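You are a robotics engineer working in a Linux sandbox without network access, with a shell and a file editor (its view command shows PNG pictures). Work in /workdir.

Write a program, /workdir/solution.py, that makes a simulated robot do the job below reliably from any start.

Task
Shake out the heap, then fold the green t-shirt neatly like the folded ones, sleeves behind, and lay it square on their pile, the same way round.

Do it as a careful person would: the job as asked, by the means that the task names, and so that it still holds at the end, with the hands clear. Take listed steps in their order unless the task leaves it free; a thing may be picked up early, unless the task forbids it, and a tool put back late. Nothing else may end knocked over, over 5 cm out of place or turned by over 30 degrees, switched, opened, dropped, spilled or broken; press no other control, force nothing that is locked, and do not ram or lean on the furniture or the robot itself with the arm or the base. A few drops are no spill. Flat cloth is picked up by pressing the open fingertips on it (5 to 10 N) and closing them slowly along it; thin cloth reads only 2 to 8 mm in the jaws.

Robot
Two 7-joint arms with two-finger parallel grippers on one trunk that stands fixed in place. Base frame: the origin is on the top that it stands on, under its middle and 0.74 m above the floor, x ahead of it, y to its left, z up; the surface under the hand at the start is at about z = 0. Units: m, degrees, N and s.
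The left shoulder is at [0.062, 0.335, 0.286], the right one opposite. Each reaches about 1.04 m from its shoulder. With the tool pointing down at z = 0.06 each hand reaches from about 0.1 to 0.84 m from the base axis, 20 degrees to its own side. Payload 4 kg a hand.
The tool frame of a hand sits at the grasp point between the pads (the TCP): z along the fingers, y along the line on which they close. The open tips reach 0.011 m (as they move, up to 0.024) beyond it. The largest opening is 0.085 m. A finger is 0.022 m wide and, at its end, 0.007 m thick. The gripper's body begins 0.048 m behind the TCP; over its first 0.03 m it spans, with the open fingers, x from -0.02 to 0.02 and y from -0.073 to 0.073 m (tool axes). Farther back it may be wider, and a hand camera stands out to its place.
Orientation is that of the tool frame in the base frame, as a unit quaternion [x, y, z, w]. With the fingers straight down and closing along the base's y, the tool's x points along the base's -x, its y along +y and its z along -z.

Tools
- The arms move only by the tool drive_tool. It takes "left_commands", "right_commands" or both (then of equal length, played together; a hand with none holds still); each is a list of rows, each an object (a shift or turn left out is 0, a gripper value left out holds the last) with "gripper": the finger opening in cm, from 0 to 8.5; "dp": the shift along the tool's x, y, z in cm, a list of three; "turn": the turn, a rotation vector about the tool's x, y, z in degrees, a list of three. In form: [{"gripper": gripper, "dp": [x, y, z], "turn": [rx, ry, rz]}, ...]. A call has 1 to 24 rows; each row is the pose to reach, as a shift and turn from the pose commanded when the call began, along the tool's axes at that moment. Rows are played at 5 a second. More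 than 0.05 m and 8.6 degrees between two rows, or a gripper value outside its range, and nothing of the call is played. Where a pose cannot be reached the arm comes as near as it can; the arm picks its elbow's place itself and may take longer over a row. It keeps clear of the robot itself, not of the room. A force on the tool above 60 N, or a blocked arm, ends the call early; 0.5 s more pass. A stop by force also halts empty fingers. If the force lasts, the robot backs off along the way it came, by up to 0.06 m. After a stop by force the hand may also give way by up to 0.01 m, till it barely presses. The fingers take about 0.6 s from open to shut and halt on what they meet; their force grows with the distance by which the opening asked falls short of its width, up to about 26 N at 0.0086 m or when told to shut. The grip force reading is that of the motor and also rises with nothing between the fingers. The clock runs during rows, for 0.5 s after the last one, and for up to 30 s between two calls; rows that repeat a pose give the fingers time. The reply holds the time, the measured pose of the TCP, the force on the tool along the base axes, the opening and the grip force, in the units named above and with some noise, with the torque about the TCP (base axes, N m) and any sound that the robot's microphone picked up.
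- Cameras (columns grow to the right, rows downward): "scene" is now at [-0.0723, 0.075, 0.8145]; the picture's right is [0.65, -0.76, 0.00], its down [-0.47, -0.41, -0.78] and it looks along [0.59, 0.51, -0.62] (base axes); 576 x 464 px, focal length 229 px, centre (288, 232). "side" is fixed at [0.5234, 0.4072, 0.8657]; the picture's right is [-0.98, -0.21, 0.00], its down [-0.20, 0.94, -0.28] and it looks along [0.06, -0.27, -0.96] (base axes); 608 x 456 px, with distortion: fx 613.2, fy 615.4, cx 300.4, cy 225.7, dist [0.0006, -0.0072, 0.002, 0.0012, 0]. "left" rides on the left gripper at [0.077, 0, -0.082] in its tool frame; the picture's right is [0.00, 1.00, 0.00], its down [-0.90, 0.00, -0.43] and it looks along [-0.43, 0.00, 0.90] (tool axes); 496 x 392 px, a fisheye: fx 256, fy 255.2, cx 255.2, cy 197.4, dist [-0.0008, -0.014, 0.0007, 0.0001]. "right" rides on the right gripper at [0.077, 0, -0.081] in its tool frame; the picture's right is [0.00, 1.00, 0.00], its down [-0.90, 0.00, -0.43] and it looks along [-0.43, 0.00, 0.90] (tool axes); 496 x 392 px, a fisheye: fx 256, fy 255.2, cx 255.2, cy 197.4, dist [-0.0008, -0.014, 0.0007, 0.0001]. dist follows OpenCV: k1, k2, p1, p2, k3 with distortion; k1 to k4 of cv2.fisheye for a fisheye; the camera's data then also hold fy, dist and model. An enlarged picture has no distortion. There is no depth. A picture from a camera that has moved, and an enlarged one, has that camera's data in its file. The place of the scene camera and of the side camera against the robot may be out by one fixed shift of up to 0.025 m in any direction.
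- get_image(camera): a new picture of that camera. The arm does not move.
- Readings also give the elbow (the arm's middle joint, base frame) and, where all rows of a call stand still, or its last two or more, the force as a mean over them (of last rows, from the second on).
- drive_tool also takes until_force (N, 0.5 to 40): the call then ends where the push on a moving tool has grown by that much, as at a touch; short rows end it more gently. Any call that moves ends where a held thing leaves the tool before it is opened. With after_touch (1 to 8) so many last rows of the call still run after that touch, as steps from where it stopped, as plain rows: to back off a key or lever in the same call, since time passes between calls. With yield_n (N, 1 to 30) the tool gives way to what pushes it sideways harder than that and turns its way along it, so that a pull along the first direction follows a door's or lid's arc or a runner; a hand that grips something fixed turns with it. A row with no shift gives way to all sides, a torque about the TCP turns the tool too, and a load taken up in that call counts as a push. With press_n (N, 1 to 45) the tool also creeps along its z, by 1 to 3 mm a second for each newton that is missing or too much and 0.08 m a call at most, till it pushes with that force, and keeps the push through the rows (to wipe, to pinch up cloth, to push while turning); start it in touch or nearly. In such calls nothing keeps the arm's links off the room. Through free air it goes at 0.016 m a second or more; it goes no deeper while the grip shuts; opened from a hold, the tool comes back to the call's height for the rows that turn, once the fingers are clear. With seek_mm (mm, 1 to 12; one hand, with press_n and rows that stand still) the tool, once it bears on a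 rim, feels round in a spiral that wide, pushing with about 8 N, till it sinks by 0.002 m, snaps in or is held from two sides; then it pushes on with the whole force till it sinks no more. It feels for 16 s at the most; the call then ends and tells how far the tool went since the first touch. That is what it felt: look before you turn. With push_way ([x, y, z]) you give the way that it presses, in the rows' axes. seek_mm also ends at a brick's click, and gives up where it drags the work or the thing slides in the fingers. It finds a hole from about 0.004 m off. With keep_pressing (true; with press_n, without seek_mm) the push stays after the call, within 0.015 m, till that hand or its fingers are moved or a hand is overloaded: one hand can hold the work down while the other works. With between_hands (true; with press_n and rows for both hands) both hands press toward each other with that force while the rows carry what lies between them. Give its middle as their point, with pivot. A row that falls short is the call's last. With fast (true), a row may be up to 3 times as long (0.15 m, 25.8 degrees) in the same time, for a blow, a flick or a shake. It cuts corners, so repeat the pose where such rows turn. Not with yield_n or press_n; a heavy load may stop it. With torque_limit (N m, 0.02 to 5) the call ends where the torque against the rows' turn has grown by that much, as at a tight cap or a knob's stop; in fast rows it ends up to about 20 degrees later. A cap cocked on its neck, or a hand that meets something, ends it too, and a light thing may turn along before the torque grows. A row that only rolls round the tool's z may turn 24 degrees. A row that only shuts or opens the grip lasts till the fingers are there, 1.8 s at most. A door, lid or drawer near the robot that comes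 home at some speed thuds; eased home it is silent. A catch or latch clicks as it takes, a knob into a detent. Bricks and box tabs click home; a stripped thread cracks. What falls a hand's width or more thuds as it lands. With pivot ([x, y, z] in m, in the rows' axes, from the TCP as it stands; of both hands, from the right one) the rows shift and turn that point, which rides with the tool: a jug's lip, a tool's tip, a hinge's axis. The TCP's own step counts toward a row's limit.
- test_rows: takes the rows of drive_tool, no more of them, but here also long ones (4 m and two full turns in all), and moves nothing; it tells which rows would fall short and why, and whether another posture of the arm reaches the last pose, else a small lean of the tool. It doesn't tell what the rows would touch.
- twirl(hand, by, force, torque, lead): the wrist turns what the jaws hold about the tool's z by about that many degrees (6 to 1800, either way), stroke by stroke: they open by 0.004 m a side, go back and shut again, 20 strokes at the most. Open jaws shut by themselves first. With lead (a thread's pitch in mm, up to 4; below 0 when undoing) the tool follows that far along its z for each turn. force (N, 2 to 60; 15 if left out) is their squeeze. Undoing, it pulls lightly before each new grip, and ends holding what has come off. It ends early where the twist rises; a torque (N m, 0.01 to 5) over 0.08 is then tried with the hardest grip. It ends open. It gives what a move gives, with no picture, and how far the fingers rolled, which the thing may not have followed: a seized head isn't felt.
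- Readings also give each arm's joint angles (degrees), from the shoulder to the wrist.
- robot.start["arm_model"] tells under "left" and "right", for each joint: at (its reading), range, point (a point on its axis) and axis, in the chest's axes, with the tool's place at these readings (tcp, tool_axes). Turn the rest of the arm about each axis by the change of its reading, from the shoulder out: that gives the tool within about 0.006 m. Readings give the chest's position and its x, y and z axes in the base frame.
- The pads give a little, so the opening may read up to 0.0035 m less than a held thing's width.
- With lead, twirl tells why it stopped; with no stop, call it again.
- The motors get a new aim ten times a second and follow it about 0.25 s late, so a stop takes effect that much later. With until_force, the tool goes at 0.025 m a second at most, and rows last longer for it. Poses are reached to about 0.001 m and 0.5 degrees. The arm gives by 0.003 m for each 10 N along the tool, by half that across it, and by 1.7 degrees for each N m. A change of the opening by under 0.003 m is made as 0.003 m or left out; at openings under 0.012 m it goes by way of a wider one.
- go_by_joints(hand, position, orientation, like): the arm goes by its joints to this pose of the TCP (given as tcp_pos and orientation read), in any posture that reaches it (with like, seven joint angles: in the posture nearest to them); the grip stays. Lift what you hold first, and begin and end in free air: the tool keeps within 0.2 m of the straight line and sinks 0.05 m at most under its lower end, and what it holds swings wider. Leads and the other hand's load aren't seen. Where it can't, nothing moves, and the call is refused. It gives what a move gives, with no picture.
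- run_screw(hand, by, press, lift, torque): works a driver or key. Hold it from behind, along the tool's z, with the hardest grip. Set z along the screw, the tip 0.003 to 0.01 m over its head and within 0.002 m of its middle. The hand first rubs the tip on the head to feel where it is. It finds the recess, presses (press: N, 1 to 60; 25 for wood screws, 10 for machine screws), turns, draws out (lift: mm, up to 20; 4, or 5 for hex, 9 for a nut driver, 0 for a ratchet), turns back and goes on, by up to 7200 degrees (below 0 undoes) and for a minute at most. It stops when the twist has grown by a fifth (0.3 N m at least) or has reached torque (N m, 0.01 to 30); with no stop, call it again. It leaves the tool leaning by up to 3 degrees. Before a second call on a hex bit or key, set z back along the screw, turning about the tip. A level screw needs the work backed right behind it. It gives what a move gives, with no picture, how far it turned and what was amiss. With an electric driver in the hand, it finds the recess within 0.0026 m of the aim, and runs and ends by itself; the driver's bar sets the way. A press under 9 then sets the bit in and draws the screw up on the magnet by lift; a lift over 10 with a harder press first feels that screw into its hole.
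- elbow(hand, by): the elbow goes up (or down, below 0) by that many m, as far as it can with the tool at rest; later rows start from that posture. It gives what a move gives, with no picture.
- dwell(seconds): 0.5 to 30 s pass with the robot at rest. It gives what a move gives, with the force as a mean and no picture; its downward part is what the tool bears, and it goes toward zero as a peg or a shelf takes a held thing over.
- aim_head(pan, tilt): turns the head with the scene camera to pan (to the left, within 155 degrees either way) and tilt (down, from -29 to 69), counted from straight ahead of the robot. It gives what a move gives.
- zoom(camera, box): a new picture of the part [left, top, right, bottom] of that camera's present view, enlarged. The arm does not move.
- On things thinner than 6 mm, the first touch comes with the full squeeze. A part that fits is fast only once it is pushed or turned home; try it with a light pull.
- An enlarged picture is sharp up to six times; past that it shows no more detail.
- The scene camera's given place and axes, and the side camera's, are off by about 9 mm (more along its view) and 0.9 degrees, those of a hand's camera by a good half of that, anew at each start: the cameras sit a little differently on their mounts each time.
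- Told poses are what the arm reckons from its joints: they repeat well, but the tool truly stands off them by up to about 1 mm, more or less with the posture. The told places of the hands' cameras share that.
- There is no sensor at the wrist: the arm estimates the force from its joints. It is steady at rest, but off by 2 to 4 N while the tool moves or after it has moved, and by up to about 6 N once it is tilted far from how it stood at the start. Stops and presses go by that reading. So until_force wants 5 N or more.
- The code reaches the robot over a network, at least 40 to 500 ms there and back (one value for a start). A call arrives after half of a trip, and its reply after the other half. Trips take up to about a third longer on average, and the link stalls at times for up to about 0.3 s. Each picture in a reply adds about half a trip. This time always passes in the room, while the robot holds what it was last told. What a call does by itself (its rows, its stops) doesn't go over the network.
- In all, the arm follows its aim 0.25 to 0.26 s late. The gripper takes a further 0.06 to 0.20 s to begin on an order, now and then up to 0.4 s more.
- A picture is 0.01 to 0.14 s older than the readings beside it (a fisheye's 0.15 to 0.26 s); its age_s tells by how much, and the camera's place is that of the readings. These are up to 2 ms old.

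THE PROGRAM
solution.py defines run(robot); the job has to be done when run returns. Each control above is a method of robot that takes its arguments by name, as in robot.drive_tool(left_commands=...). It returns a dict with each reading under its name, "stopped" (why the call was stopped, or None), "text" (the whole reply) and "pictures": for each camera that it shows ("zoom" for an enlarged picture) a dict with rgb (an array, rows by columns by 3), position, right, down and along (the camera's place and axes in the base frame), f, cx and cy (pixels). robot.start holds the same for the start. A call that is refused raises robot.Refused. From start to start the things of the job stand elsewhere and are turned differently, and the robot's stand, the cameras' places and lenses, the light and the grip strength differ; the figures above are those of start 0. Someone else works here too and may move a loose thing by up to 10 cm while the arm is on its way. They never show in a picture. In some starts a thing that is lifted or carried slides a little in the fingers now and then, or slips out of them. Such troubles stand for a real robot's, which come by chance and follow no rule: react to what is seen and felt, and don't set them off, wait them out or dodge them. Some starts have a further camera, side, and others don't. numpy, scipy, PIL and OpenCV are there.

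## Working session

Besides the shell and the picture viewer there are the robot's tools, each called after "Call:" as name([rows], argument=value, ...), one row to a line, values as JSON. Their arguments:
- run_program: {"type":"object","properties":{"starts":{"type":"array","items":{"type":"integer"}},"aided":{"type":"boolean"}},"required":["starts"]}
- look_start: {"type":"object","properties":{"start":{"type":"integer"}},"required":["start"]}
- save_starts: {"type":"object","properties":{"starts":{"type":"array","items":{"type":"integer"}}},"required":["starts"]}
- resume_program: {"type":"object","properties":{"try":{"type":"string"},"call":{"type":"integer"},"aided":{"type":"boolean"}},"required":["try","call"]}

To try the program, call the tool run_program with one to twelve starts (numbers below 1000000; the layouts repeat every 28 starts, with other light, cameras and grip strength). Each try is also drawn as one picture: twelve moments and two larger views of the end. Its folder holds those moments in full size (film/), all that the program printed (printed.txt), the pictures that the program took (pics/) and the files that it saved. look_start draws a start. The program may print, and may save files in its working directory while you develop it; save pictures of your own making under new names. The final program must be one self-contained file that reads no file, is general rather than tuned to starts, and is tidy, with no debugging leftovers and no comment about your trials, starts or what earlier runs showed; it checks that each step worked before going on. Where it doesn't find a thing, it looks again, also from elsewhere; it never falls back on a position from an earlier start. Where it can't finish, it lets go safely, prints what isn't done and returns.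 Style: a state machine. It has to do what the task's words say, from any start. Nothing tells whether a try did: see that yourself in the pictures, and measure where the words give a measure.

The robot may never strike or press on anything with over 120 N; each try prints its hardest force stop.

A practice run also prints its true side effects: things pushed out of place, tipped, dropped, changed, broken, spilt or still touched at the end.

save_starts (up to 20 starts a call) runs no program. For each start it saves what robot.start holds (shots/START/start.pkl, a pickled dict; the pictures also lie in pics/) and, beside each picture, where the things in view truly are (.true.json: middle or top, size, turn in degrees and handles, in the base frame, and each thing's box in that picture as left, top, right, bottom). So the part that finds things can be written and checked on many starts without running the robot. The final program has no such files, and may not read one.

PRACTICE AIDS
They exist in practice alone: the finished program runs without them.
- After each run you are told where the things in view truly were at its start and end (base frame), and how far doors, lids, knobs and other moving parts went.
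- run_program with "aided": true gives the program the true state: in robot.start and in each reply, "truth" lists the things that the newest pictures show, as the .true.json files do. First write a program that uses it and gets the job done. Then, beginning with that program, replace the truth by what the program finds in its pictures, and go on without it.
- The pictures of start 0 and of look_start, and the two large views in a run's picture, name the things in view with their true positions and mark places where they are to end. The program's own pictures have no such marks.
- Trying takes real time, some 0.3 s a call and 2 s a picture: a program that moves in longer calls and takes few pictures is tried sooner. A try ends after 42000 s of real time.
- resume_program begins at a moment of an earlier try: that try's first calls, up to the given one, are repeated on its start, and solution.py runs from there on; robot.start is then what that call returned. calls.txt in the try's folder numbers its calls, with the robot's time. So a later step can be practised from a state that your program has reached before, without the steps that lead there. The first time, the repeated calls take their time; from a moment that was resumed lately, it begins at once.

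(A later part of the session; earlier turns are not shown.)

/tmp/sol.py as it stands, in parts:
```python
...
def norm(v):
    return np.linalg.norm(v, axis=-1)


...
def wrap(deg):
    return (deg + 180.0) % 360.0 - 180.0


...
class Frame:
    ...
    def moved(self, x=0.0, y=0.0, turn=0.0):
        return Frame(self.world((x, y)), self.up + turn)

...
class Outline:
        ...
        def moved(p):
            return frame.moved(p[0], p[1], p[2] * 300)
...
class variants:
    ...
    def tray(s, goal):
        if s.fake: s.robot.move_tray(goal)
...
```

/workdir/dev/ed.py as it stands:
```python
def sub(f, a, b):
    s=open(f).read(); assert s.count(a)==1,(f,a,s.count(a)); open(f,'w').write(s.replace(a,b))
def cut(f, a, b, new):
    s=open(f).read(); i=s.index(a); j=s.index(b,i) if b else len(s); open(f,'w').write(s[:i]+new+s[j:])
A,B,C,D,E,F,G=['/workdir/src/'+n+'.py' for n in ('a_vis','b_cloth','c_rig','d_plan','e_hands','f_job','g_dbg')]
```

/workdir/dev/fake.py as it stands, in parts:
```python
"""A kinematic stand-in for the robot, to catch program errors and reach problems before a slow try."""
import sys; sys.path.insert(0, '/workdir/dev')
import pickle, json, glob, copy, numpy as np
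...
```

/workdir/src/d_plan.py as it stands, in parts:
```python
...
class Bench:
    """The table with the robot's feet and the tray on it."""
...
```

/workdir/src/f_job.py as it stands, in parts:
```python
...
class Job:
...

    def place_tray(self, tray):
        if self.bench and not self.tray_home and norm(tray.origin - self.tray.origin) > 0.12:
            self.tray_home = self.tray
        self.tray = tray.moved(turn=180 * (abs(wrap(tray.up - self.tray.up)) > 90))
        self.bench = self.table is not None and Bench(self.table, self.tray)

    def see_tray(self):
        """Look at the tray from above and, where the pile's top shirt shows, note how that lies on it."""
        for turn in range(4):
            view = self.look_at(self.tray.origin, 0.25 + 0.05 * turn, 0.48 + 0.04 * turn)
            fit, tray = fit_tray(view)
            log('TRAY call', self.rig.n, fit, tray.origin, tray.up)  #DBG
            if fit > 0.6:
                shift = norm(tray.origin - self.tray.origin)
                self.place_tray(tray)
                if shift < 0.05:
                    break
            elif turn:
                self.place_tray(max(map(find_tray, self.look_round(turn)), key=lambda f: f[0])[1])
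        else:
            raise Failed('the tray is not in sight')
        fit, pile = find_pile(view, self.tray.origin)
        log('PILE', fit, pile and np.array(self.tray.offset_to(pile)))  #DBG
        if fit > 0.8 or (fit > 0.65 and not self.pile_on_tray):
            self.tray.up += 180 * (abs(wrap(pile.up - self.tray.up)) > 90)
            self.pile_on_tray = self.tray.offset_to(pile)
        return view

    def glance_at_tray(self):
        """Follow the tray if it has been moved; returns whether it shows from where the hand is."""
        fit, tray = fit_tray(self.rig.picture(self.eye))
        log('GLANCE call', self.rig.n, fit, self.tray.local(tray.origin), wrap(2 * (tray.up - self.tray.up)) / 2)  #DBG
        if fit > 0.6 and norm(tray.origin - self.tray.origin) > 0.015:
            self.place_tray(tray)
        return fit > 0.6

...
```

```bash
cd /workdir && cat > /tmp/e.py <<'E'
import sys; sys.path.insert(0,'/workdir/dev')
from ed import *
cut(F,"    def place_tray","    def see_tray",'''    def place_tray(self, tray):
        self.tray, self.bench = tray, self.table is not None and Bench(self.table, tray)

    def follow_tray(self, seen):
        """Note where the tray is seen; if that is far from where it stood, it has to go back."""
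        if self.bench and not self.tray_home and norm(seen.origin - self.tray.origin) > 0.12:
            self.tray_home = self.tray
        self.place_tray(seen.moved(turn=180 * (abs(wrap(seen.up - self.tray.up)) > 90)))

''')
sub(F,"""                self.place_tray(tray)
                if shift""","""                self.follow_tray(tray)
                if shift""")
sub(F,"self.place_tray(max(map(find_tray","self.follow_tray(max(map(find_tray")
sub(F,"""> 0.015:
            self.place_tray(tray)""","""> 0.015:
            self.follow_tray(tray)""")
E
python3 /tmp/e.py && sed -n 1,420p src/f_job.py | grep -v "#DBG"
```

```text
from e_hands import *  #CUT
# ---------------------------------------------------------------- The job

LOOKOUTS = np.array([(0.42, 0.46), (0.55, 0.25), (0.3, 0.6)])
STRIP_WIDTH, FOLD_HALF, PINCH_DRAG, PACK_BITE = 0.18, 0.085, 0.016, 0.036
MOST_TRIES = {'survey': 3, 'fetch': 8, 'shake_out': 10, 'spread': 14, 'fold_side': 14, 'fold_hem': 8,
              'draw_pack': 8, 'fetch_tray': 8, 'stack': 8, 'return_tray': 8}
MOST_TROUBLES, MOST_ROUNDS = 16, 3


class Job:
    """The state machine. A state does one step and returns the next state.

    The `inspect` states look at what the last step left and choose the next one; after any trouble
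    the hands put down what they hold and the last of them looks again.
    """

    def __init__(self, robot):
        self.rig = Rig(robot)
        self.hands = Hands(self.rig)
        self.tries, self.round, self.check = collections.Counter(), collections.Counter(), self.survey
        self.eye = self.table = self.bench = None
        self.tray = self.tray_home = self.pile_on_tray = None
        self.where = self.outline = self.shirt = self.axis = self.pack = self.pack_goal = self.tray_goal = None
        self.held_at, self.folded, self.turned_over = [], set(), False
        self.deeper, self.aim_off, self.error = 0.0, np.zeros(3), np.zeros(3)
        self.undone = 'the shirt is not folded and not on the pile'

    def run(self):
        state = self.survey
        while state:
            name = state.__name__
            self.tries[name] += 1
            self.round[name] += 1
            if self.tries[name] > MOST_TRIES.get(name, 60) or self.tries['troubles'] > MOST_TROUBLES:
                break
            try:
                state = state()
            except Failed as trouble:
                print(f'{name}: {trouble}')
                self.tries['troubles'] += 1
                self.round['troubles'] += 1
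                self.deeper = min(self.deeper + 0.005, 0.01) if self.hands.taken else self.deeper
                self.attempt(self.hands.put_back)
                stuck = self.round['troubles'] > 3 and self.check in (self.inspect_strip, self.inspect_pack)
                state = self.start_over if stuck else self.check
        if self.tray_home and self.tray_is_away():
            self.attempt(self.return_tray)
            self.undone = '; '.join(filter(None, (self.undone, 'the tray may not be back in its place')))
        self.attempt(lambda: self.rig.travel({h: parked(h) for h in HANDS}))
        print(f'Not done: {self.undone}.' if self.undone else 'The shirt lies folded on the pile.')

    def attempt(self, step):
        """Try a step; if it fails, open the hands where they are."""
        try:
            step()
        except Failed as trouble:
            print(trouble)
            self.hands.taken = {}
            self.rig.play({h: [shifted(self.rig.pose(h), grip=0.04)] for h in HANDS})

    # Looking

    def look_round(self, turn):
        """Pictures of the whole table from the head and from both hands."""
        rig, spot = self.rig, LOOKOUTS[turn % len(LOOKOUTS)]
        views = [rig.picture('scene')]
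        rig.travel({h: rig.view_pose(h, spot * [1, SIDE[h]], 0.6) for h in sorted(HANDS, key=lambda h: -SIDE[h] * rig.tcp(h)[1])})
        return views + [rig.picture(camera) for camera in ('scene', *HANDS)]

    def look_at(self, place, half, height, **how):
        rig, other = self.rig, OTHER[self.eye]
        rig.travel({other: parked(other), self.eye: rig.view_pose(self.eye, place, height, **how)})
        return rig.close_up(self.eye, place, half)

    def see_shirt(self, half=0.3, z=0.004):
        for turn in range(4):
            self.outline = Outline.of_shirt(self.look_at(self.where, half, 0.52 + 0.03 * turn), self.where, z)
            place = self.outline.centre if self.outline.area > 0.004 else find_green(self.look_round(turn))
            self.where, half = self.where if place is None else place, 0.36
            if self.outline.whole:
                return self.outline
        raise Failed('the shirt is not in sight as a whole')

    def place_tray(self, tray):
        self.tray, self.bench = tray, self.table is not None and Bench(self.table, tray)

    def follow_tray(self, seen):
        """Note where the tray is seen; if that is far from where it stood, it has to go back."""
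        if self.bench and not self.tray_home and norm(seen.origin - self.tray.origin) > 0.12:
            self.tray_home = self.tray
        self.place_tray(seen.moved(turn=180 * (abs(wrap(seen.up - self.tray.up)) > 90)))

    def see_tray(self):
        """Look at the tray from above and, where the pile's top shirt shows, note how that lies on it."""
        for turn in range(4):
            view = self.look_at(self.tray.origin, 0.25 + 0.05 * turn, 0.48 + 0.04 * turn)
            fit, tray = fit_tray(view)
            if fit > 0.6:
                shift = norm(tray.origin - self.tray.origin)
                self.follow_tray(tray)
                if shift < 0.05:
                    break
            elif turn:
                self.follow_tray(max(map(find_tray, self.look_round(turn)), key=lambda f: f[0])[1])
        else:
            raise Failed('the tray is not in sight')
        fit, pile = find_pile(view, self.tray.origin)
        if fit > 0.8 or (fit > 0.65 and not self.pile_on_tray):
            self.tray.up += 180 * (abs(wrap(pile.up - self.tray.up)) > 90)
            self.pile_on_tray = self.tray.offset_to(pile)
        return view

    def glance_at_tray(self):
        """Follow the tray if it has been moved; returns whether it shows from where the hand is."""
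        fit, tray = fit_tray(self.rig.picture(self.eye))
        if fit > 0.6 and norm(tray.origin - self.tray.origin) > 0.015:
            self.follow_tray(tray)
        return fit > 0.6

    def pile(self):
        return self.tray.moved(*self.pile_on_tray)

    def tray_is_away(self):
        x, y, turn = self.tray_home.offset_to(self.tray)
        return max(math.hypot(x, y) / 0.012, abs(turn) / 5) > min(1 + self.tries['return_tray'], 3)

    def survey(self):
        views = self.look_round(self.tries['survey'] - 1)
        self.tray = max(map(find_tray, views), key=lambda f: f[0])[1]
        self.where = find_green(views)
        self.eye = 'left' if self.tray.origin[1] > 0 else 'right'
        views.append(self.see_tray())
        if self.where is None or not self.pile_on_tray:
            raise Failed('the green shirt or the pile is not in sight')
        self.table = find_table(views, [self.tray.origin, self.where], self.tray.up)
        self.place_tray(self.tray)
        return self.inspect

    def calibrate(self):
        """Look at the shirt with the wrist turned both ways, to find how the camera truly sits."""
        az, pics = bearing(self.eye, self.where), [self.outline.view.pic]
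        for roll in (-110, 110):
            view = self.look_at(self.where, 0.33, 0.52, rolls=(roll,), aside=0.05 * unit(az + roll))
            if Outline.of_shirt(view, self.where, 0.004).whole:
                pics.append(view.pic)
        self.rig.fix[self.eye] = camera_fix(pics, 0.005)
        self.see_tray()
        return self.inspect

    # Opening the shirt out

    def may_start_over(self):
        return self.tries['start_over'] < MOST_ROUNDS - 1

    def start_over(self):
        """Give up the folds that have been made."""
        self.round.clear()
        self.folded, self.turned_over, self.deeper = set(), False, 0.0
        self.aim_off, self.error = np.zeros(3), np.zeros(3)
        self.undone = 'the shirt is not folded and not on the pile'
        return self.inspect

    def inspect(self):
        self.check = self.inspect
        self.shirt = shirt = Shirt(self.see_shirt())
        if not self.glance_at_tray():
            self.see_tray()
        if self.bench.room(self.where) < -0.05 and norm(self.where - self.tray.origin) < 0.15:
            return self.fetch
        if self.tray_home:
            return self.return_tray
        if not (self.held_at and shirt.shows_hem):
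            return self.shake_out if pair_room(*self.tip_bites().values()) > 0.004 else self.fetch
        if self.eye not in self.rig.fix:
            return self.calibrate
        if shirt.lies_open and not shirt.face_up:
            bites = [shared_out(self.side_bites(shirt.axis, side)) for side in (-1, 1)]
            room = min(fold_room(shirt.axis) + 0.01, *[self.bench.room(b.at) - 0.01 for pair in bites for b in pair.values()])
            self.round['open'] += 1
            if (shirt.smooth and room > -0.005 * self.round['open']) or self.round['open'] > 2:
                self.axis, self.round['troubles'] = shirt.axis, 0
                return self.fold_side
        return self.spread

    def tip_bites(self):
        """Two tips of the crumpled shirt, other than the two by which it was last shaken."""
        pairs = self.outline.tips()
        new = [p for p in pairs if not self.held_at or max(norm(self.held_at[-1] - tip).min() for tip, _ in p) > 0.09]
        return shared_out([self.bench.bite(self.outline, tip, inward, 0.04) for tip, inward in (new or pairs)[0]])

    def fetch(self):
        """Drag the shirt by one tip to where both hands reach it."""
        hand, bite, to, trailing = self.bench.drag_target(list(self.tip_bites().values()))
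        turn = wrap(angle_of(trailing - to) - bite.inward)
        heading = headings_for({hand: bite}, [({hand: to}, turn)])[hand]
        self.hands.pinch({hand: bite}, {hand: heading}, self.outline)
        high = 0.065 + 3 * bite.floor
        self.rig.move({hand: [within_reach(hand, xy, z, heading + share * turn)
                              for xy, z, share in ((bite.at, high, 0), (to, high, 1), (to, 0.01, 1))]}, 0.2)
        self.hands.let_go(angle_of(to - trailing))
        self.where = (to + trailing) / 2
        return self.inspect

    def shake_out(self):
        """Lift the shirt by two tips, draw it taut, shake it and lay it down."""
        bites, hang = self.tip_bites(), 0.36 if self.held_at else 0.29
        value, end = best_spot(lambda f: self.bench.lay_room(f, 0.44, hang, HUNG_BY_TIPS * [1, hang / 0.29], -0.02),
                               lambda f: np.maximum(edge_rooms(f.moved(0, hang, 180), 0.15).max(0) - 0.01, 0))
        if value < -0.1:
            raise Failed('there is no room to shake the shirt out')
        carry = Carry(self.hands, bites, self.outline, end, -1, min(0.3, norm(bites['left'].at - bites['right'].at) + 0.1), hang)
        carry.lift()
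        carry.stretch(0.47)
        carry.shake()
        carry.lay(0.01)
        self.where = end.world((0, hang / 2))
        self.held_at.append(end.world([(-carry.span / 2, 0), (carry.span / 2, 0)]))
        return self.inspect

    def corner_bites(self, foot, inset, deep, thick=0.0):
        """Bites across the edge at y = 0 of the frame, near its two corners, by their side."""
        bites = {}
        for side in (-1, 1):
            x = self.outline.side(foot, side, 0.015, 0.04) - side * inset
            bites[side] = self.bench.bite(self.outline, foot.world((x, self.outline.foot(foot, x))), foot.up, deep + self.deeper, thick)
        return bites

    def spread(self):
        """Lift the shirt by its hem, shake it and lay it open; which hand takes which corner decides which face is up.

        Where the hands can't take the corners so that it lands face down, it is laid crosswise, where they can.
        """
        corners = self.corner_bites(self.shirt.hem, 0.014, 0.024)
        rooms = {side: pair_room(corners[side], corners[-side]) for side in (-1, 1)}
        wanted = {True: 1, False: -1, None: max(rooms, key=rooms.get)}[self.shirt.face_up]
        if max(rooms.values()) < -0.004:
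            return self.fetch
        final = rooms[wanted] > -0.004
        side, span = wanted if final else -wanted, norm(corners[1].at - corners[-1].at) + 0.004
        if final:
            value, end = best_spot(lambda f: self.bench.lay_room(f, span, 0.41, LYING_OPEN), lambda f: fold_room(f.moved(0, -0.026)))
        else:
            value, end = best_spot(lambda f: self.bench.lay_room(f, span, 0.41, LYING_OPEN, 0.05),
                                   lambda f: edge_rooms(f.moved(0, -0.026), 0.147).min(0) - 0.01)
        if value < -0.2:
            raise Failed('there is no room to spread the shirt')
        carry = Carry(self.hands, {'left': corners[side], 'right': corners[-side]}, self.outline, end, -1, span, 0.41)
        carry.lift()
        carry.shake()
        carry.lay(0.008, sweep=0.015)
        self.where = end.world((0, 0.2))
        return self.inspect

    # Folding

    def side_bites(self, axis, side):
        """Bites at the hem's corner and at the sleeve on one side, as far as they still stick out."""
        outline, length, across = self.outline, self.shirt.length, axis.up + 90 * side
        x = outline.side(axis, side, 0.015, 0.04)
        local = axis.local(outline.points)
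        local = local[(local[:, 1] > length - 0.2) & (local[:, 1] < length - 0.04)]
        tip = local[(side * local[:, 0] + 0.25 * local[:, 1]).argmax()] if len(local) else (0.0, 0.0)
        bites = []
        if side * x > FOLD_HALF + 0.035:
            corner = axis.world((x, outline.foot(axis, x - side * 0.02) + 0.014))
            bites.append(self.bench.bite(outline, corner, across, 0.025 + self.deeper))
        if side * tip[0] > FOLD_HALF + 0.035:
            sleeves = [self.bench.bite(outline, axis.world((tip[0] - side * inset, tip[1] - 0.004)), across, 0.034 + self.deeper)
                       for inset in (0.0, 0.015, 0.03, 0.045)]
            bites.append(max(sleeves, key=lambda b: min(pinch_leans(shared_out([*bites, b]))[1], 0.002)))
        return bites

    def fold_side(self):
        """Fold one side with its sleeve onto the back."""
        self.check, axis = self.inspect_strip, self.axis
        sides = [s for s in (-1, 1) if self.side_bites(axis, s)]
        side = max(sides, key=lambda s: (s in self.folded, axis.world((s, 0))[0]))
        bites, half = shared_out(self.side_bites(axis, side)), FOLD_HALF
        if len(sides) == 1:
            half -= np.clip(0.5 * (abs(self.outline.side(axis, -side, 0.05, 0.36)) - STRIP_WIDTH / 2), -0.006, 0.006)
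        heights = {h: 0.009 if axis.local(b.at)[1] < 0.1 else 0.014 for h, b in bites.items()}
        self.hands.fold(bites, self.outline, axis.world((side * half, 0)), axis.up + 90 * side, heights, sweep=0.012)
        self.folded.add(side)
        self.axis = axis.moved(side * PINCH_DRAG)
        return self.inspect_strip

    def inspect_strip(self):
        self.check, outline, length = self.inspect_strip, self.see_shirt(), self.shirt.length
        neck = NECK_LINE + [0, length]
        unfolded = np.isin(np.sign(HEM_LINE[:, 0]), list(self.folded), invert=True)
        self.axis = axis = outline.settle(self.axis, np.vstack([neck, HEM_LINE[unfolded | (np.abs(HEM_LINE[:, 0]) < 0.06)]]), 0.004)
        steps = np.linspace(0.04, length - 0.06, 12)
        widths = outline.ends(axis, 0, 1, steps) - outline.ends(axis, 0, -1, steps)
        if outline.match(axis, neck, 0.008) < 0.5 or abs(outline.foot(axis, 0.0, 0.05)) > 0.04:
            return self.start_over
        if any(self.side_bites(axis, side) for side in (-1, 1)):
            return self.fold_side if self.round['fold_side'] < 5 else self.start_over
        self.axis = outline.centred(axis, 0.04, length - 0.06)
        uneven = abs(np.median(widths) - STRIP_WIDTH) > 0.022 or np.abs(widths - STRIP_WIDTH).max() > 0.04
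        if (uneven and self.may_start_over()) or pair_room(*self.hem_bites().values()) < -0.01:
            return self.start_over
        return self.fold_hem

    def hem_bites(self):
        corners = self.corner_bites(self.axis, 0.015, 0.032, thick=0.003)
        return {'left': corners[-1], 'right': corners[1]}

    def fold_hem(self):
        """Fold the hem up to the shoulders."""
        axis, length = self.axis, self.shirt.length
        line = axis.world((0, length - PILE_SIZE[1] - 0.01))
        self.hands.fold(self.hem_bites(), self.outline, line, axis.up, {h: 0.02 for h in HANDS}, sweep=0.03, widen=0.003)
        self.where = axis.world((0, length - PILE_SIZE[1] / 2 - PINCH_DRAG))
        return self.inspect_pack

    # Stacking

    def pack_bites(self):
        """Bites at the folded edge, for hands that will lay the shirt face up."""
        corners = self.corner_bites(self.pack.fold, 0.018, PACK_BITE, thick=0.005)
        side = 1 if self.turned_over else -1
        return {'left': corners[side], 'right': corners[-side]}

    def inspect_pack(self):
        self.check, self.undone = self.inspect_pack, 'the folded shirt is not on the pile'
        self.see_tray()
        self.pack = pack = Pack(self.see_shirt(0.22, 0.012), self.axis.up)
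        untidy = max(pack.misfit, pack.off_middle) > 0.028 or pack.width > PILE_SIZE[0] + 0.02 or pack.stray > 0.016
        if pack.misfit > 0.06 or (untidy and self.may_start_over()):
            return self.start_over
        self.pack_goal, self.tray_goal = self.bench.stacking_plan(self.eye, pack.fold)
        if self.pack_goal and self.round['draw_pack'] < 2:
            return self.draw_pack
        return self.fetch_tray if self.tray_goal and not self.pack_goal else self.stack

    def draw_pack(self):
        """Draw the pack out of the tray's way."""
        bites, fold = self.pack_bites(), self.pack.fold.moved(0, 0.01)
        span = norm(bites['left'].at - bites['right'].at)
        Carry(self.hands, bites, self.outline, self.pack_goal.moved(0, 0.025), -1, span, 0.0).draw(fold, sweep=0.015)
        self.axis = self.pack_goal
        self.where = self.axis.world((0, self.pack.length / 2))
        return self.inspect_pack

    def fetch_tray(self):
        """Slide the tray to where both hands reach over the pile."""
        self.tray_home = self.tray_home or self.tray
        self.hands.slide_tray(self.eye, self.tray, self.tray_goal)
        self.place_tray(self.tray_goal)
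        return self.check

    def stack(self):
        """Lift the pack by its folded edge and lay it, collar first and face up, on the pile."""
        bites, tab = self.pack_bites(), PACK_BITE + self.deeper
        aim_off = self.aim_off - 0.6 * np.clip(self.error, [-0.02, -0.02, -6], [0.02, 0.02, 6])

        def end():
            return self.pile().moved(*aim_off).moved(0, tab - 0.005 - self.pack.length / 2)

        span = norm(bites['left'].at - bites['right'].at) + 0.004
        carry = Carry(self.hands, bites, self.outline, end(), 1, span, self.pack.length - tab, floor=PILE_TOP)
        self.check = self.start_over
        carry.lift()
        self.glance_at_tray()
        carry.end = end()
        self.check, self.turned_over, self.aim_off = self.inspect_stack, True, aim_off
        carry.lay(0.012, sweep=0.025)
        return self.inspect_stack

    def inspect_stack(self):
        self.check, self.undone = self.inspect_stack, 'the shirt does not lie neatly on the pile'
        self.outline = Outline.of_shirt(self.see_tray(), self.tray.origin, PILE_TOP + 0.012)
        self.where = self.outline.centre
        if not self.outline.whole:
            return self.start_over
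        self.pack = pack = Pack(self.outline, self.pile().up)
        self.error = error = np.array(self.pile().offset_to(pack.middle))
        beyond = np.abs(error[:2]) + np.abs([pack.width, pack.length] - np.array(PILE_SIZE)) / 2 + 0.1 * np.radians(abs(error[2]))
        shapely = pack.misfit < 0.026 and pack.stray < 0.016 and pack.off_middle < 0.028 and collar_mark(self.outline, pack.neck) > 1.9
        if shapely and beyond.max() < 0.026:
            self.undone = None
        elif shapely and self.round['stack'] < 3:
            self.tray_goal = pair_room(*self.pack_bites().values()) < 0 and self.bench.restacking_plan(self.eye)
            if self.tray_goal or pair_room(*self.pack_bites().values()) > -0.01:
                return self.fetch_tray if self.tray_goal else self.stack
        if self.undone and self.may_start_over():
            return self.start_over
        return self.put_away

    def put_away(self):
```

```bash
cd /workdir && wc -l src/*.py && cat dev/dryall.sh && cat src/f_job.py
```

```text
  238 src/a_vis.py
  243 src/b_cloth.py
  235 src/c_rig.py
  247 src/d_plan.py
  204 src/e_hands.py
  439 src/f_job.py
   13 src/g_dbg.py
 1619 total
#!/bin/bash
# usage: dryall.sh PATTERN starts...
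cd /workdir; P="$1"; shift; A=(); B=(); k=0
for s in "$@"; do if (( k++ % 2 )); then B+=($s); else A+=($s); fi; done
export OMP_NUM_THREADS=1 OPENBLAS_NUM_THREADS=1
python3 dev/dry3.py "$P" "${A[@]}" > /tmp/dryA.txt 2>&1 &
python3 dev/dry3.py "$P" "${B[@]}" > /tmp/dryB.txt 2>&1; wait
cat /tmp/dryA.txt /tmp/dryB.txt
python3 - "$@" <<'PY'
import sys, cv2, numpy as np
ims=[cv2.imread(f'/tmp/dry/{s}/plan.png') for s in sys.argv[1:]]
while len(ims)%7: ims.append(ims[0]*0)
cv2.imwrite('/workdir/view/dry.png', np.vstack([np.hstack(ims[k:k+7]) for k in range(0,len(ims),7)]))
PY
from e_hands import *  #CUT
# ---------------------------------------------------------------- The job

LOOKOUTS = np.array([(0.42, 0.46), (0.55, 0.25), (0.3, 0.6)])
STRIP_WIDTH, FOLD_HALF, PINCH_DRAG, PACK_BITE = 0.18, 0.085, 0.016, 0.036
MOST_TRIES = {'survey': 3, 'fetch': 8, 'shake_out': 10, 'spread': 14, 'fold_side': 14, 'fold_hem': 8,
              'draw_pack': 8, 'fetch_tray': 8, 'stack': 8, 'return_tray': 8}
MOST_TROUBLES, MOST_ROUNDS = 16, 3


class Job:
    """The state machine. A state does one step and returns the next state.

    The `inspect` states look at what the last step left and choose the next one; after any trouble
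    the hands put down what they hold and the last of them looks again.
    """

    def __init__(self, robot):
        self.rig = Rig(robot)
        self.hands = Hands(self.rig)
        self.tries, self.round, self.check = collections.Counter(), collections.Counter(), self.survey
        self.eye = self.table = self.bench = None
        self.tray = self.tray_home = self.pile_on_tray = None
        self.where = self.outline = self.shirt = self.axis = self.pack = self.pack_goal = self.tray_goal = None
        self.held_at, self.folded, self.turned_over = [], set(), False
        self.deeper, self.aim_off, self.error = 0.0, np.zeros(3), np.zeros(3)
        self.undone = 'the shirt is not folded and not on the pile'
        self.v = variants(self)  #DBG

    def run(self):
        state = self.survey
        while state:
            name = state.__name__
            self.tries[name] += 1
            self.round[name] += 1
            log('STATE', name, self.rig.last['clock'])  #DBG
            if self.tries[name] > MOST_TRIES.get(name, 60) or self.tries['troubles'] > MOST_TROUBLES:
                break
            try:
                state = state()
            except Failed as trouble:
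                print(f'{name}: {trouble}')
                log('FAILED', name, trouble)  #DBG
                self.tries['troubles'] += 1
                self.round['troubles'] += 1
                self.deeper = min(self.deeper + 0.005, 0.01) if self.hands.taken else self.deeper
                self.attempt(self.hands.put_back)
                stuck = self.round['troubles'] > 3 and self.check in (self.inspect_strip, self.inspect_pack)
                state = self.start_over if stuck else self.check
            state = self.v.cut(name, state)  #DBG
        if self.tray_home and self.tray_is_away():
            self.attempt(self.return_tray)
            self.undone = '; '.join(filter(None, (self.undone, 'the tray may not be back in its place')))
        self.attempt(lambda: self.rig.travel({h: parked(h) for h in HANDS}))
        print(f'Not done: {self.undone}.' if self.undone else 'The shirt lies folded on the pile.')
        print('clock', self.rig.last['clock'], {k: v for k, v in self.tries.items() if k in MOST_TRIES})  #DBG

    def attempt(self, step):
        """Try a step; if it fails, open the hands where they are."""
        try:
            step()
        except Failed as trouble:
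            print(trouble)
            log('FAILED attempt', trouble)  #DBG
            self.hands.taken = {}
            self.rig.play({h: [shifted(self.rig.pose(h), grip=0.04)] for h in HANDS})

    # Looking

    def look_round(self, turn):
        """Pictures of the whole table from the head and from both hands."""
        rig, spot = self.rig, LOOKOUTS[turn % len(LOOKOUTS)]
        views = [rig.picture('scene')]
        rig.travel({h: rig.view_pose(h, spot * [1, SIDE[h]], 0.6) for h in sorted(HANDS, key=lambda h: -SIDE[h] * rig.tcp(h)[1])})
        return views + [rig.picture(camera) for camera in ('scene', *HANDS)]

    def look_at(self, place, half, height, **how):
        rig, other = self.rig, OTHER[self.eye]
        rig.travel({other: parked(other), self.eye: rig.view_pose(self.eye, place, height, **how)})
        return rig.close_up(self.eye, place, half)

    def see_shirt(self, half=0.3, z=0.004):
        for turn in range(4):
            self.outline = Outline.of_shirt(self.look_at(self.where, half, 0.52 + 0.03 * turn), self.where, z)
            log('LOOK', self.check.__name__, 'call', self.rig.n, 'area', self.outline.area, self.outline.whole)  #DBG
            place = self.outline.centre if self.outline.area > 0.004 else find_green(self.look_round(turn))
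            self.where, half = self.where if place is None else place, 0.36
            if self.outline.whole:
                return self.outline
        raise Failed('the shirt is not in sight as a whole')

    def place_tray(self, tray):
        self.tray, self.bench = tray, self.table is not None and Bench(self.table, tray)

    def follow_tray(self, seen):
        """Note where the tray is seen; if that is far from where it stood, it has to go back."""
        if self.bench and not self.tray_home and norm(seen.origin - self.tray.origin) > 0.12:
            self.tray_home = self.tray
        self.place_tray(seen.moved(turn=180 * (abs(wrap(seen.up - self.tray.up)) > 90)))

    def see_tray(self):
        """Look at the tray from above and, where the pile's top shirt shows, note how that lies on it."""
        for turn in range(4):
            view = self.look_at(self.tray.origin, 0.25 + 0.05 * turn, 0.48 + 0.04 * turn)
            fit, tray = fit_tray(view)
            log('TRAY call', self.rig.n, fit, tray.origin, tray.up)  #DBG
            if fit > 0.6:
                shift = norm(tray.origin - self.tray.origin)
                self.follow_tray(tray)
                if shift < 0.05:
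                    break
            elif turn:
                self.follow_tray(max(map(find_tray, self.look_round(turn)), key=lambda f: f[0])[1])
        else:
            raise Failed('the tray is not in sight')
        fit, pile = find_pile(view, self.tray.origin)
        log('PILE', fit, pile and np.array(self.tray.offset_to(pile)))  #DBG
        if fit > 0.8 or (fit > 0.65 and not self.pile_on_tray):
            self.tray.up += 180 * (abs(wrap(pile.up - self.tray.up)) > 90)
            self.pile_on_tray = self.tray.offset_to(pile)
        return view

    def glance_at_tray(self):
        """Follow the tray if it has been moved; returns whether it shows from where the hand is."""
        fit, tray = fit_tray(self.rig.picture(self.eye))
        log('GLANCE call', self.rig.n, fit, self.tray.local(tray.origin), wrap(2 * (tray.up - self.tray.up)) / 2)  #DBG
        if fit > 0.6 and norm(tray.origin - self.tray.origin) > 0.015:
            self.follow_tray(tray)
        return fit > 0.6

    def pile(self):
        return self.tray.moved(*self.pile_on_tray)

    def tray_is_away(self):
        x, y, turn = self.tray_home.offset_to(self.tray)
        return max(math.hypot(x, y) / 0.012, abs(turn) / 5) > min(1 + self.tries['return_tray'], 3)

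    def survey(self):
        views = self.look_round(self.tries['survey'] - 1)
        self.tray = max(map(find_tray, views), key=lambda f: f[0])[1]
        self.where = find_green(views)
        self.eye = 'left' if self.tray.origin[1] > 0 else 'right'
        views.append(self.see_tray())
        if self.where is None or not self.pile_on_tray:
            raise Failed('the green shirt or the pile is not in sight')
        self.table = find_table(views, [self.tray.origin, self.where], self.tray.up)
        self.place_tray(self.tray)
        log('TABLE', self.table.ravel(), 'green', self.where)  #DBG
        self.rig.call('aim_head', pan=float(np.clip(angle_of(self.tray.origin) * 0.5, -30, 35)), tilt=52)  #DBG
        return self.inspect

    def calibrate(self):
        """Look at the shirt with the wrist turned both ways, to find how the camera truly sits."""
        az, pics = bearing(self.eye, self.where), [self.outline.view.pic]
        for roll in (-110, 110):
            view = self.look_at(self.where, 0.33, 0.52, rolls=(roll,), aside=0.05 * unit(az + roll))
            if Outline.of_shirt(view, self.where, 0.004).whole:
                pics.append(view.pic)
        self.rig.fix[self.eye] = camera_fix(pics, 0.005)
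        self.see_tray()
        return self.inspect

    # Opening the shirt out

    def may_start_over(self):
        return self.tries['start_over'] < MOST_ROUNDS - 1

    def start_over(self):
        """Give up the folds that have been made."""
        self.round.clear()
        self.folded, self.turned_over, self.deeper = set(), False, 0.0
        self.aim_off, self.error = np.zeros(3), np.zeros(3)
        self.undone = 'the shirt is not folded and not on the pile'
        return self.inspect

    def inspect(self):
        self.check = self.inspect
        self.shirt = shirt = Shirt(self.see_shirt())
        if not self.glance_at_tray():
            self.see_tray()
        if self.bench.room(self.where) < -0.05 and norm(self.where - self.tray.origin) < 0.15:
            return self.fetch
        if self.tray_home:
            return self.return_tray
        if not (self.held_at and shirt.shows_hem):
            return self.shake_out if pair_room(*self.tip_bites().values()) > 0.004 else self.fetch
        if self.eye not in self.rig.fix:
            return self.calibrate
        if shirt.lies_open and not shirt.face_up:
            bites = [shared_out(self.side_bites(shirt.axis, side)) for side in (-1, 1)]
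            room = min(fold_room(shirt.axis) + 0.01, *[self.bench.room(b.at) - 0.01 for pair in bites for b in pair.values()])
            log('ready', shirt.smooth, 'room', room, fold_room(shirt.axis))  #DBG
            self.round['open'] += 1
            if (shirt.smooth and room > -0.005 * self.round['open']) or self.round['open'] > 2:
                self.axis, self.round['troubles'] = shirt.axis, 0
                return self.fold_side
        return self.spread

    def tip_bites(self):
        """Two tips of the crumpled shirt, other than the two by which it was last shaken."""
        pairs = self.outline.tips()
        new = [p for p in pairs if not self.held_at or max(norm(self.held_at[-1] - tip).min() for tip, _ in p) > 0.09]
        return shared_out([self.bench.bite(self.outline, tip, inward, 0.04) for tip, inward in (new or pairs)[0]])

    def fetch(self):
        """Drag the shirt by one tip to where both hands reach it."""
        hand, bite, to, trailing = self.bench.drag_target(list(self.tip_bites().values()))
        turn = wrap(angle_of(trailing - to) - bite.inward)
        heading = headings_for({hand: bite}, [({hand: to}, turn)])[hand]
        self.hands.pinch({hand: bite}, {hand: heading}, self.outline)
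        high = 0.065 + 3 * bite.floor
        self.rig.move({hand: [within_reach(hand, xy, z, heading + share * turn)
                              for xy, z, share in ((bite.at, high, 0), (to, high, 1), (to, 0.01, 1))]}, 0.2)
        self.hands.let_go(angle_of(to - trailing))
        self.where = (to + trailing) / 2
        self.v.expect(Frame(to, angle_of(trailing - to)).world(mirrored([(0, -0.02), (0.08, norm(trailing - to) / 2), (0, norm(trailing - to) + 0.02)])))  #DBG
        return self.inspect

    def shake_out(self):
        """Lift the shirt by two tips, draw it taut, shake it and lay it down."""
        bites, hang = self.tip_bites(), 0.36 if self.held_at else 0.29
        value, end = best_spot(lambda f: self.bench.lay_room(f, 0.44, hang, HUNG_BY_TIPS * [1, hang / 0.29], -0.02),
                               lambda f: np.maximum(edge_rooms(f.moved(0, hang, 180), 0.15).max(0) - 0.01, 0))
        log('PLAN shake', value, end.origin, end.up)  #DBG
        if value < -0.1:
            raise Failed('there is no room to shake the shirt out')
        carry = Carry(self.hands, bites, self.outline, end, -1, min(0.3, norm(bites['left'].at - bites['right'].at) + 0.1), hang)
        carry.lift()
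        carry.stretch(0.47)
        carry.shake()
        carry.lay(0.01)
        self.where = end.world((0, hang / 2))
        self.held_at.append(end.world([(-carry.span / 2, 0), (carry.span / 2, 0)]))
        self.v.expect(end.world(mirrored([(0, 0.29), (0.161, 0.29), (0.155, 0.05), (0.21, 0.03), (0.2, -0.01), (0, 0)])), self.v.start % 3 == 0)  #DBG
        return self.inspect

    def corner_bites(self, foot, inset, deep, thick=0.0):
        """Bites across the edge at y = 0 of the frame, near its two corners, by their side."""
        bites = {}
        for side in (-1, 1):
            x = self.outline.side(foot, side, 0.015, 0.04) - side * inset
            bites[side] = self.bench.bite(self.outline, foot.world((x, self.outline.foot(foot, x))), foot.up, deep + self.deeper, thick)
        return bites

    def spread(self):
        """Lift the shirt by its hem, shake it and lay it open; which hand takes which corner decides which face is up.

        Where the hands can't take the corners so that it lands face down, it is laid crosswise, where they can.
        """
        corners = self.corner_bites(self.shirt.hem, 0.014, 0.024)
        rooms = {side: pair_room(corners[side], corners[-side]) for side in (-1, 1)}
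        wanted = {True: 1, False: -1, None: max(rooms, key=rooms.get)}[self.shirt.face_up]
        if max(rooms.values()) < -0.004:
            return self.fetch
        final = rooms[wanted] > -0.004
        side, span = wanted if final else -wanted, norm(corners[1].at - corners[-1].at) + 0.004
        if final:
            value, end = best_spot(lambda f: self.bench.lay_room(f, span, 0.41, LYING_OPEN), lambda f: fold_room(f.moved(0, -0.026)))
        else:
            value, end = best_spot(lambda f: self.bench.lay_room(f, span, 0.41, LYING_OPEN, 0.05),
                                   lambda f: edge_rooms(f.moved(0, -0.026), 0.147).min(0) - 0.01)
        log('PLAN', 'final' if final else 'swap', value, end.origin, end.up, 'side', side, 'span', span, 'rooms', np.array(self.bench.lay_room(end, span, 0.41, LYING_OPEN)), fold_room(end.moved(0, -0.026)), edge_rooms(end.moved(0, -0.026), 0.147))  #DBG
        if value < -0.2:
            raise Failed('there is no room to spread the shirt')
        carry = Carry(self.hands, {'left': corners[side], 'right': corners[-side]}, self.outline, end, -1, span, 0.41)
        carry.lift()
        carry.shake()
        carry.lay(0.008, sweep=0.015)
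        self.where = end.world((0, 0.2))
        self.v.expect(end.moved(0, -0.026).world(FLAT), flip=side > 0, open=True)  #DBG
        return self.inspect

    # Folding

    def side_bites(self, axis, side):
        """Bites at the hem's corner and at the sleeve on one side, as far as they still stick out."""
        outline, length, across = self.outline, self.shirt.length, axis.up + 90 * side
        x = outline.side(axis, side, 0.015, 0.04)
        local = axis.local(outline.points)
        local = local[(local[:, 1] > length - 0.2) & (local[:, 1] < length - 0.04)]
        tip = local[(side * local[:, 0] + 0.25 * local[:, 1]).argmax()] if len(local) else (0.0, 0.0)
        bites = []
        if side * x > FOLD_HALF + 0.035:
            corner = axis.world((x, outline.foot(axis, x - side * 0.02) + 0.014))
            bites.append(self.bench.bite(outline, corner, across, 0.025 + self.deeper))
        if side * tip[0] > FOLD_HALF + 0.035:
            sleeves = [self.bench.bite(outline, axis.world((tip[0] - side * inset, tip[1] - 0.004)), across, 0.034 + self.deeper)
                       for inset in (0.0, 0.015, 0.03, 0.045)]
            bites.append(max(sleeves, key=lambda b: min(pinch_leans(shared_out([*bites, b]))[1], 0.002)))
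        return bites

    def fold_side(self):
        """Fold one side with its sleeve onto the back."""
        self.check, axis = self.inspect_strip, self.axis
        sides = [s for s in (-1, 1) if self.side_bites(axis, s)]
        side = max(sides, key=lambda s: (s in self.folded, axis.world((s, 0))[0]))
        bites, half = shared_out(self.side_bites(axis, side)), FOLD_HALF
        if len(sides) == 1:
            half -= np.clip(0.5 * (abs(self.outline.side(axis, -side, 0.05, 0.36)) - STRIP_WIDTH / 2), -0.006, 0.006)
        heights = {h: 0.009 if axis.local(b.at)[1] < 0.1 else 0.014 for h, b in bites.items()}
        log('FOLD side', side, 'half', half, {h: axis.local(b.grip) for h, b in bites.items()})  #DBG
        self.hands.fold(bites, self.outline, axis.world((side * half, 0)), axis.up + 90 * side, heights, sweep=0.012)
        self.folded.add(side)
        self.axis = axis.moved(side * PINCH_DRAG)
        self.v.expect(self.axis.world(np.clip(FLAT, [-0.088 if -1 in self.folded else -1, -1], [0.088 if 1 in self.folded else 1, 1])))  #DBG
        return self.inspect_strip

    def inspect_strip(self):
        self.check, outline, length = self.inspect_strip, self.see_shirt(), self.shirt.length
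        neck = NECK_LINE + [0, length]
        unfolded = np.isin(np.sign(HEM_LINE[:, 0]), list(self.folded), invert=True)
        was = self.axis  #DBG
        self.axis = axis = outline.settle(self.axis, np.vstack([neck, HEM_LINE[unfolded | (np.abs(HEM_LINE[:, 0]) < 0.06)]]), 0.004)
        steps = np.linspace(0.04, length - 0.06, 12)
        widths = outline.ends(axis, 0, 1, steps) - outline.ends(axis, 0, -1, steps)
        log('STRIP shift', np.array(was.offset_to(axis)), 'neck', outline.match(axis, neck, 0.008), 'edges', np.array([outline.ends(axis, 0, s, steps) for s in (-1, 1)]), 'widths', widths)  #DBG
        if outline.match(axis, neck, 0.008) < 0.5 or abs(outline.foot(axis, 0.0, 0.05)) > 0.04:
            return self.start_over
        if any(self.side_bites(axis, side) for side in (-1, 1)):
            return self.fold_side if self.round['fold_side'] < 5 else self.start_over
        self.axis = outline.centred(axis, 0.04, length - 0.06)
        uneven = abs(np.median(widths) - STRIP_WIDTH) > 0.022 or np.abs(widths - STRIP_WIDTH).max() > 0.04
        if (uneven and self.may_start_over()) or pair_room(*self.hem_bites().values()) < -0.01:
            return self.start_over
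        return self.fold_hem

    def hem_bites(self):
        corners = self.corner_bites(self.axis, 0.015, 0.032, thick=0.003)
        return {'left': corners[-1], 'right': corners[1]}

    def fold_hem(self):
        """Fold the hem up to the shoulders."""
        axis, length = self.axis, self.shirt.length
        line = axis.world((0, length - PILE_SIZE[1] - 0.01))
        self.hands.fold(self.hem_bites(), self.outline, line, axis.up, {h: 0.02 for h in HANDS}, sweep=0.03, widen=0.003)
        self.where = axis.world((0, length - PILE_SIZE[1] / 2 - PINCH_DRAG))
        self.v.expect(Frame(self.where, axis.up).world(PILE_LINE))  #DBG
        return self.inspect_pack

    # Stacking

    def pack_bites(self):
        """Bites at the folded edge, for hands that will lay the shirt face up."""
        corners = self.corner_bites(self.pack.fold, 0.018, PACK_BITE, thick=0.005)
        side = 1 if self.turned_over else -1
        return {'left': corners[side], 'right': corners[-side]}

    def inspect_pack(self):
        self.check, self.undone = self.inspect_pack, 'the folded shirt is not on the pile'
        self.see_tray()
        self.pack = pack = Pack(self.see_shirt(0.22, 0.012), self.axis.up)
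        untidy = max(pack.misfit, pack.off_middle) > 0.028 or pack.width > PILE_SIZE[0] + 0.02 or pack.stray > 0.016
        if pack.misfit > 0.06 or (untidy and self.may_start_over()):
            return self.start_over
        self.pack_goal, self.tray_goal = self.bench.stacking_plan(self.eye, pack.fold)
        if self.pack_goal and self.round['draw_pack'] < 2:
            return self.draw_pack
        return self.fetch_tray if self.tray_goal and not self.pack_goal else self.stack

    def draw_pack(self):
        """Draw the pack out of the tray's way."""
        bites, fold = self.pack_bites(), self.pack.fold.moved(0, 0.01)
        span = norm(bites['left'].at - bites['right'].at)
        Carry(self.hands, bites, self.outline, self.pack_goal.moved(0, 0.025), -1, span, 0.0).draw(fold, sweep=0.015)
        self.axis = self.pack_goal
        self.where = self.axis.world((0, self.pack.length / 2))
        self.v.expect(Frame(self.where, self.axis.up).world(PILE_LINE))  #DBG
        return self.inspect_pack

    def fetch_tray(self):
        """Slide the tray to where both hands reach over the pile."""
        self.tray_home = self.tray_home or self.tray
        self.hands.slide_tray(self.eye, self.tray, self.tray_goal)
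        self.place_tray(self.tray_goal)
        self.v.tray(self.tray_goal)  #DBG
        return self.check

    def stack(self):
        """Lift the pack by its folded edge and lay it, collar first and face up, on the pile."""
        bites, tab = self.pack_bites(), PACK_BITE + self.deeper
        aim_off = self.aim_off - 0.6 * np.clip(self.error, [-0.02, -0.02, -6], [0.02, 0.02, 6])

        def end():
            return self.pile().moved(*aim_off).moved(0, tab - 0.005 - self.pack.length / 2)

        span = norm(bites['left'].at - bites['right'].at) + 0.004
        carry = Carry(self.hands, bites, self.outline, end(), 1, span, self.pack.length - tab, floor=PILE_TOP)
        self.check = self.start_over
        carry.lift()
        self.glance_at_tray()
        carry.end = end()
        self.check, self.turned_over, self.aim_off = self.inspect_stack, True, aim_off
        carry.lay(0.012, sweep=0.025)
        self.v.expect(self.pile().world(PILE_LINE), up=False)  #DBG
        return self.inspect_stack

    def inspect_stack(self):
        self.check, self.undone = self.inspect_stack, 'the shirt does not lie neatly on the pile'
        self.outline = Outline.of_shirt(self.see_tray(), self.tray.origin, PILE_TOP + 0.012)
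        log('LOOK inspect_stack call', self.rig.n)  #DBG
        self.where = self.outline.centre
        if not self.outline.whole:
            return self.start_over
        self.pack = pack = Pack(self.outline, self.pile().up)
        self.error = error = np.array(self.pile().offset_to(pack.middle))
        beyond = np.abs(error[:2]) + np.abs([pack.width, pack.length] - np.array(PILE_SIZE)) / 2 + 0.1 * np.radians(abs(error[2]))
        shapely = pack.misfit < 0.026 and pack.stray < 0.016 and pack.off_middle < 0.028 and collar_mark(self.outline, pack.neck) > 1.9
        log('RESULT', self.v.start, 'lay', self.tries['stack'], 'err', error, 'size', pack.width, pack.length, 'stray', pack.stray, 'neck', pack.off_middle, 'mark', collar_mark(self.outline, pack.neck), 'beyond', beyond, 'shapely', shapely, 'call', self.rig.n)  #DBG
        shapely = shapely and not self.v.again()  #DBG
        if shapely and beyond.max() < 0.026:
            self.undone = None
        elif shapely and self.round['stack'] < 3:
            self.tray_goal = pair_room(*self.pack_bites().values()) < 0 and self.bench.restacking_plan(self.eye)
            if self.tray_goal or pair_room(*self.pack_bites().values()) > -0.01:
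                return self.fetch_tray if self.tray_goal else self.stack
        if self.undone and self.may_start_over():
            return self.start_over
        return self.put_away

    def put_away(self):
        """See that the tray is back in its place."""
        self.check = self.put_away
        if self.tray_home and self.round['put_away'] > 1:
            self.see_tray()
        return self.return_tray if self.tray_home and self.tray_is_away() else None

    def return_tray(self):
        """Slide the tray back to where it stood."""
        if self.tray_is_away():
            self.hands.slide_tray(self.eye, self.tray, self.tray_home)
            self.place_tray(self.tray_home)
            self.v.tray(self.tray_home)  #DBG
        else:
            self.tray_home = None
        return self.check


def run(robot):
    Job(robot).run()
```

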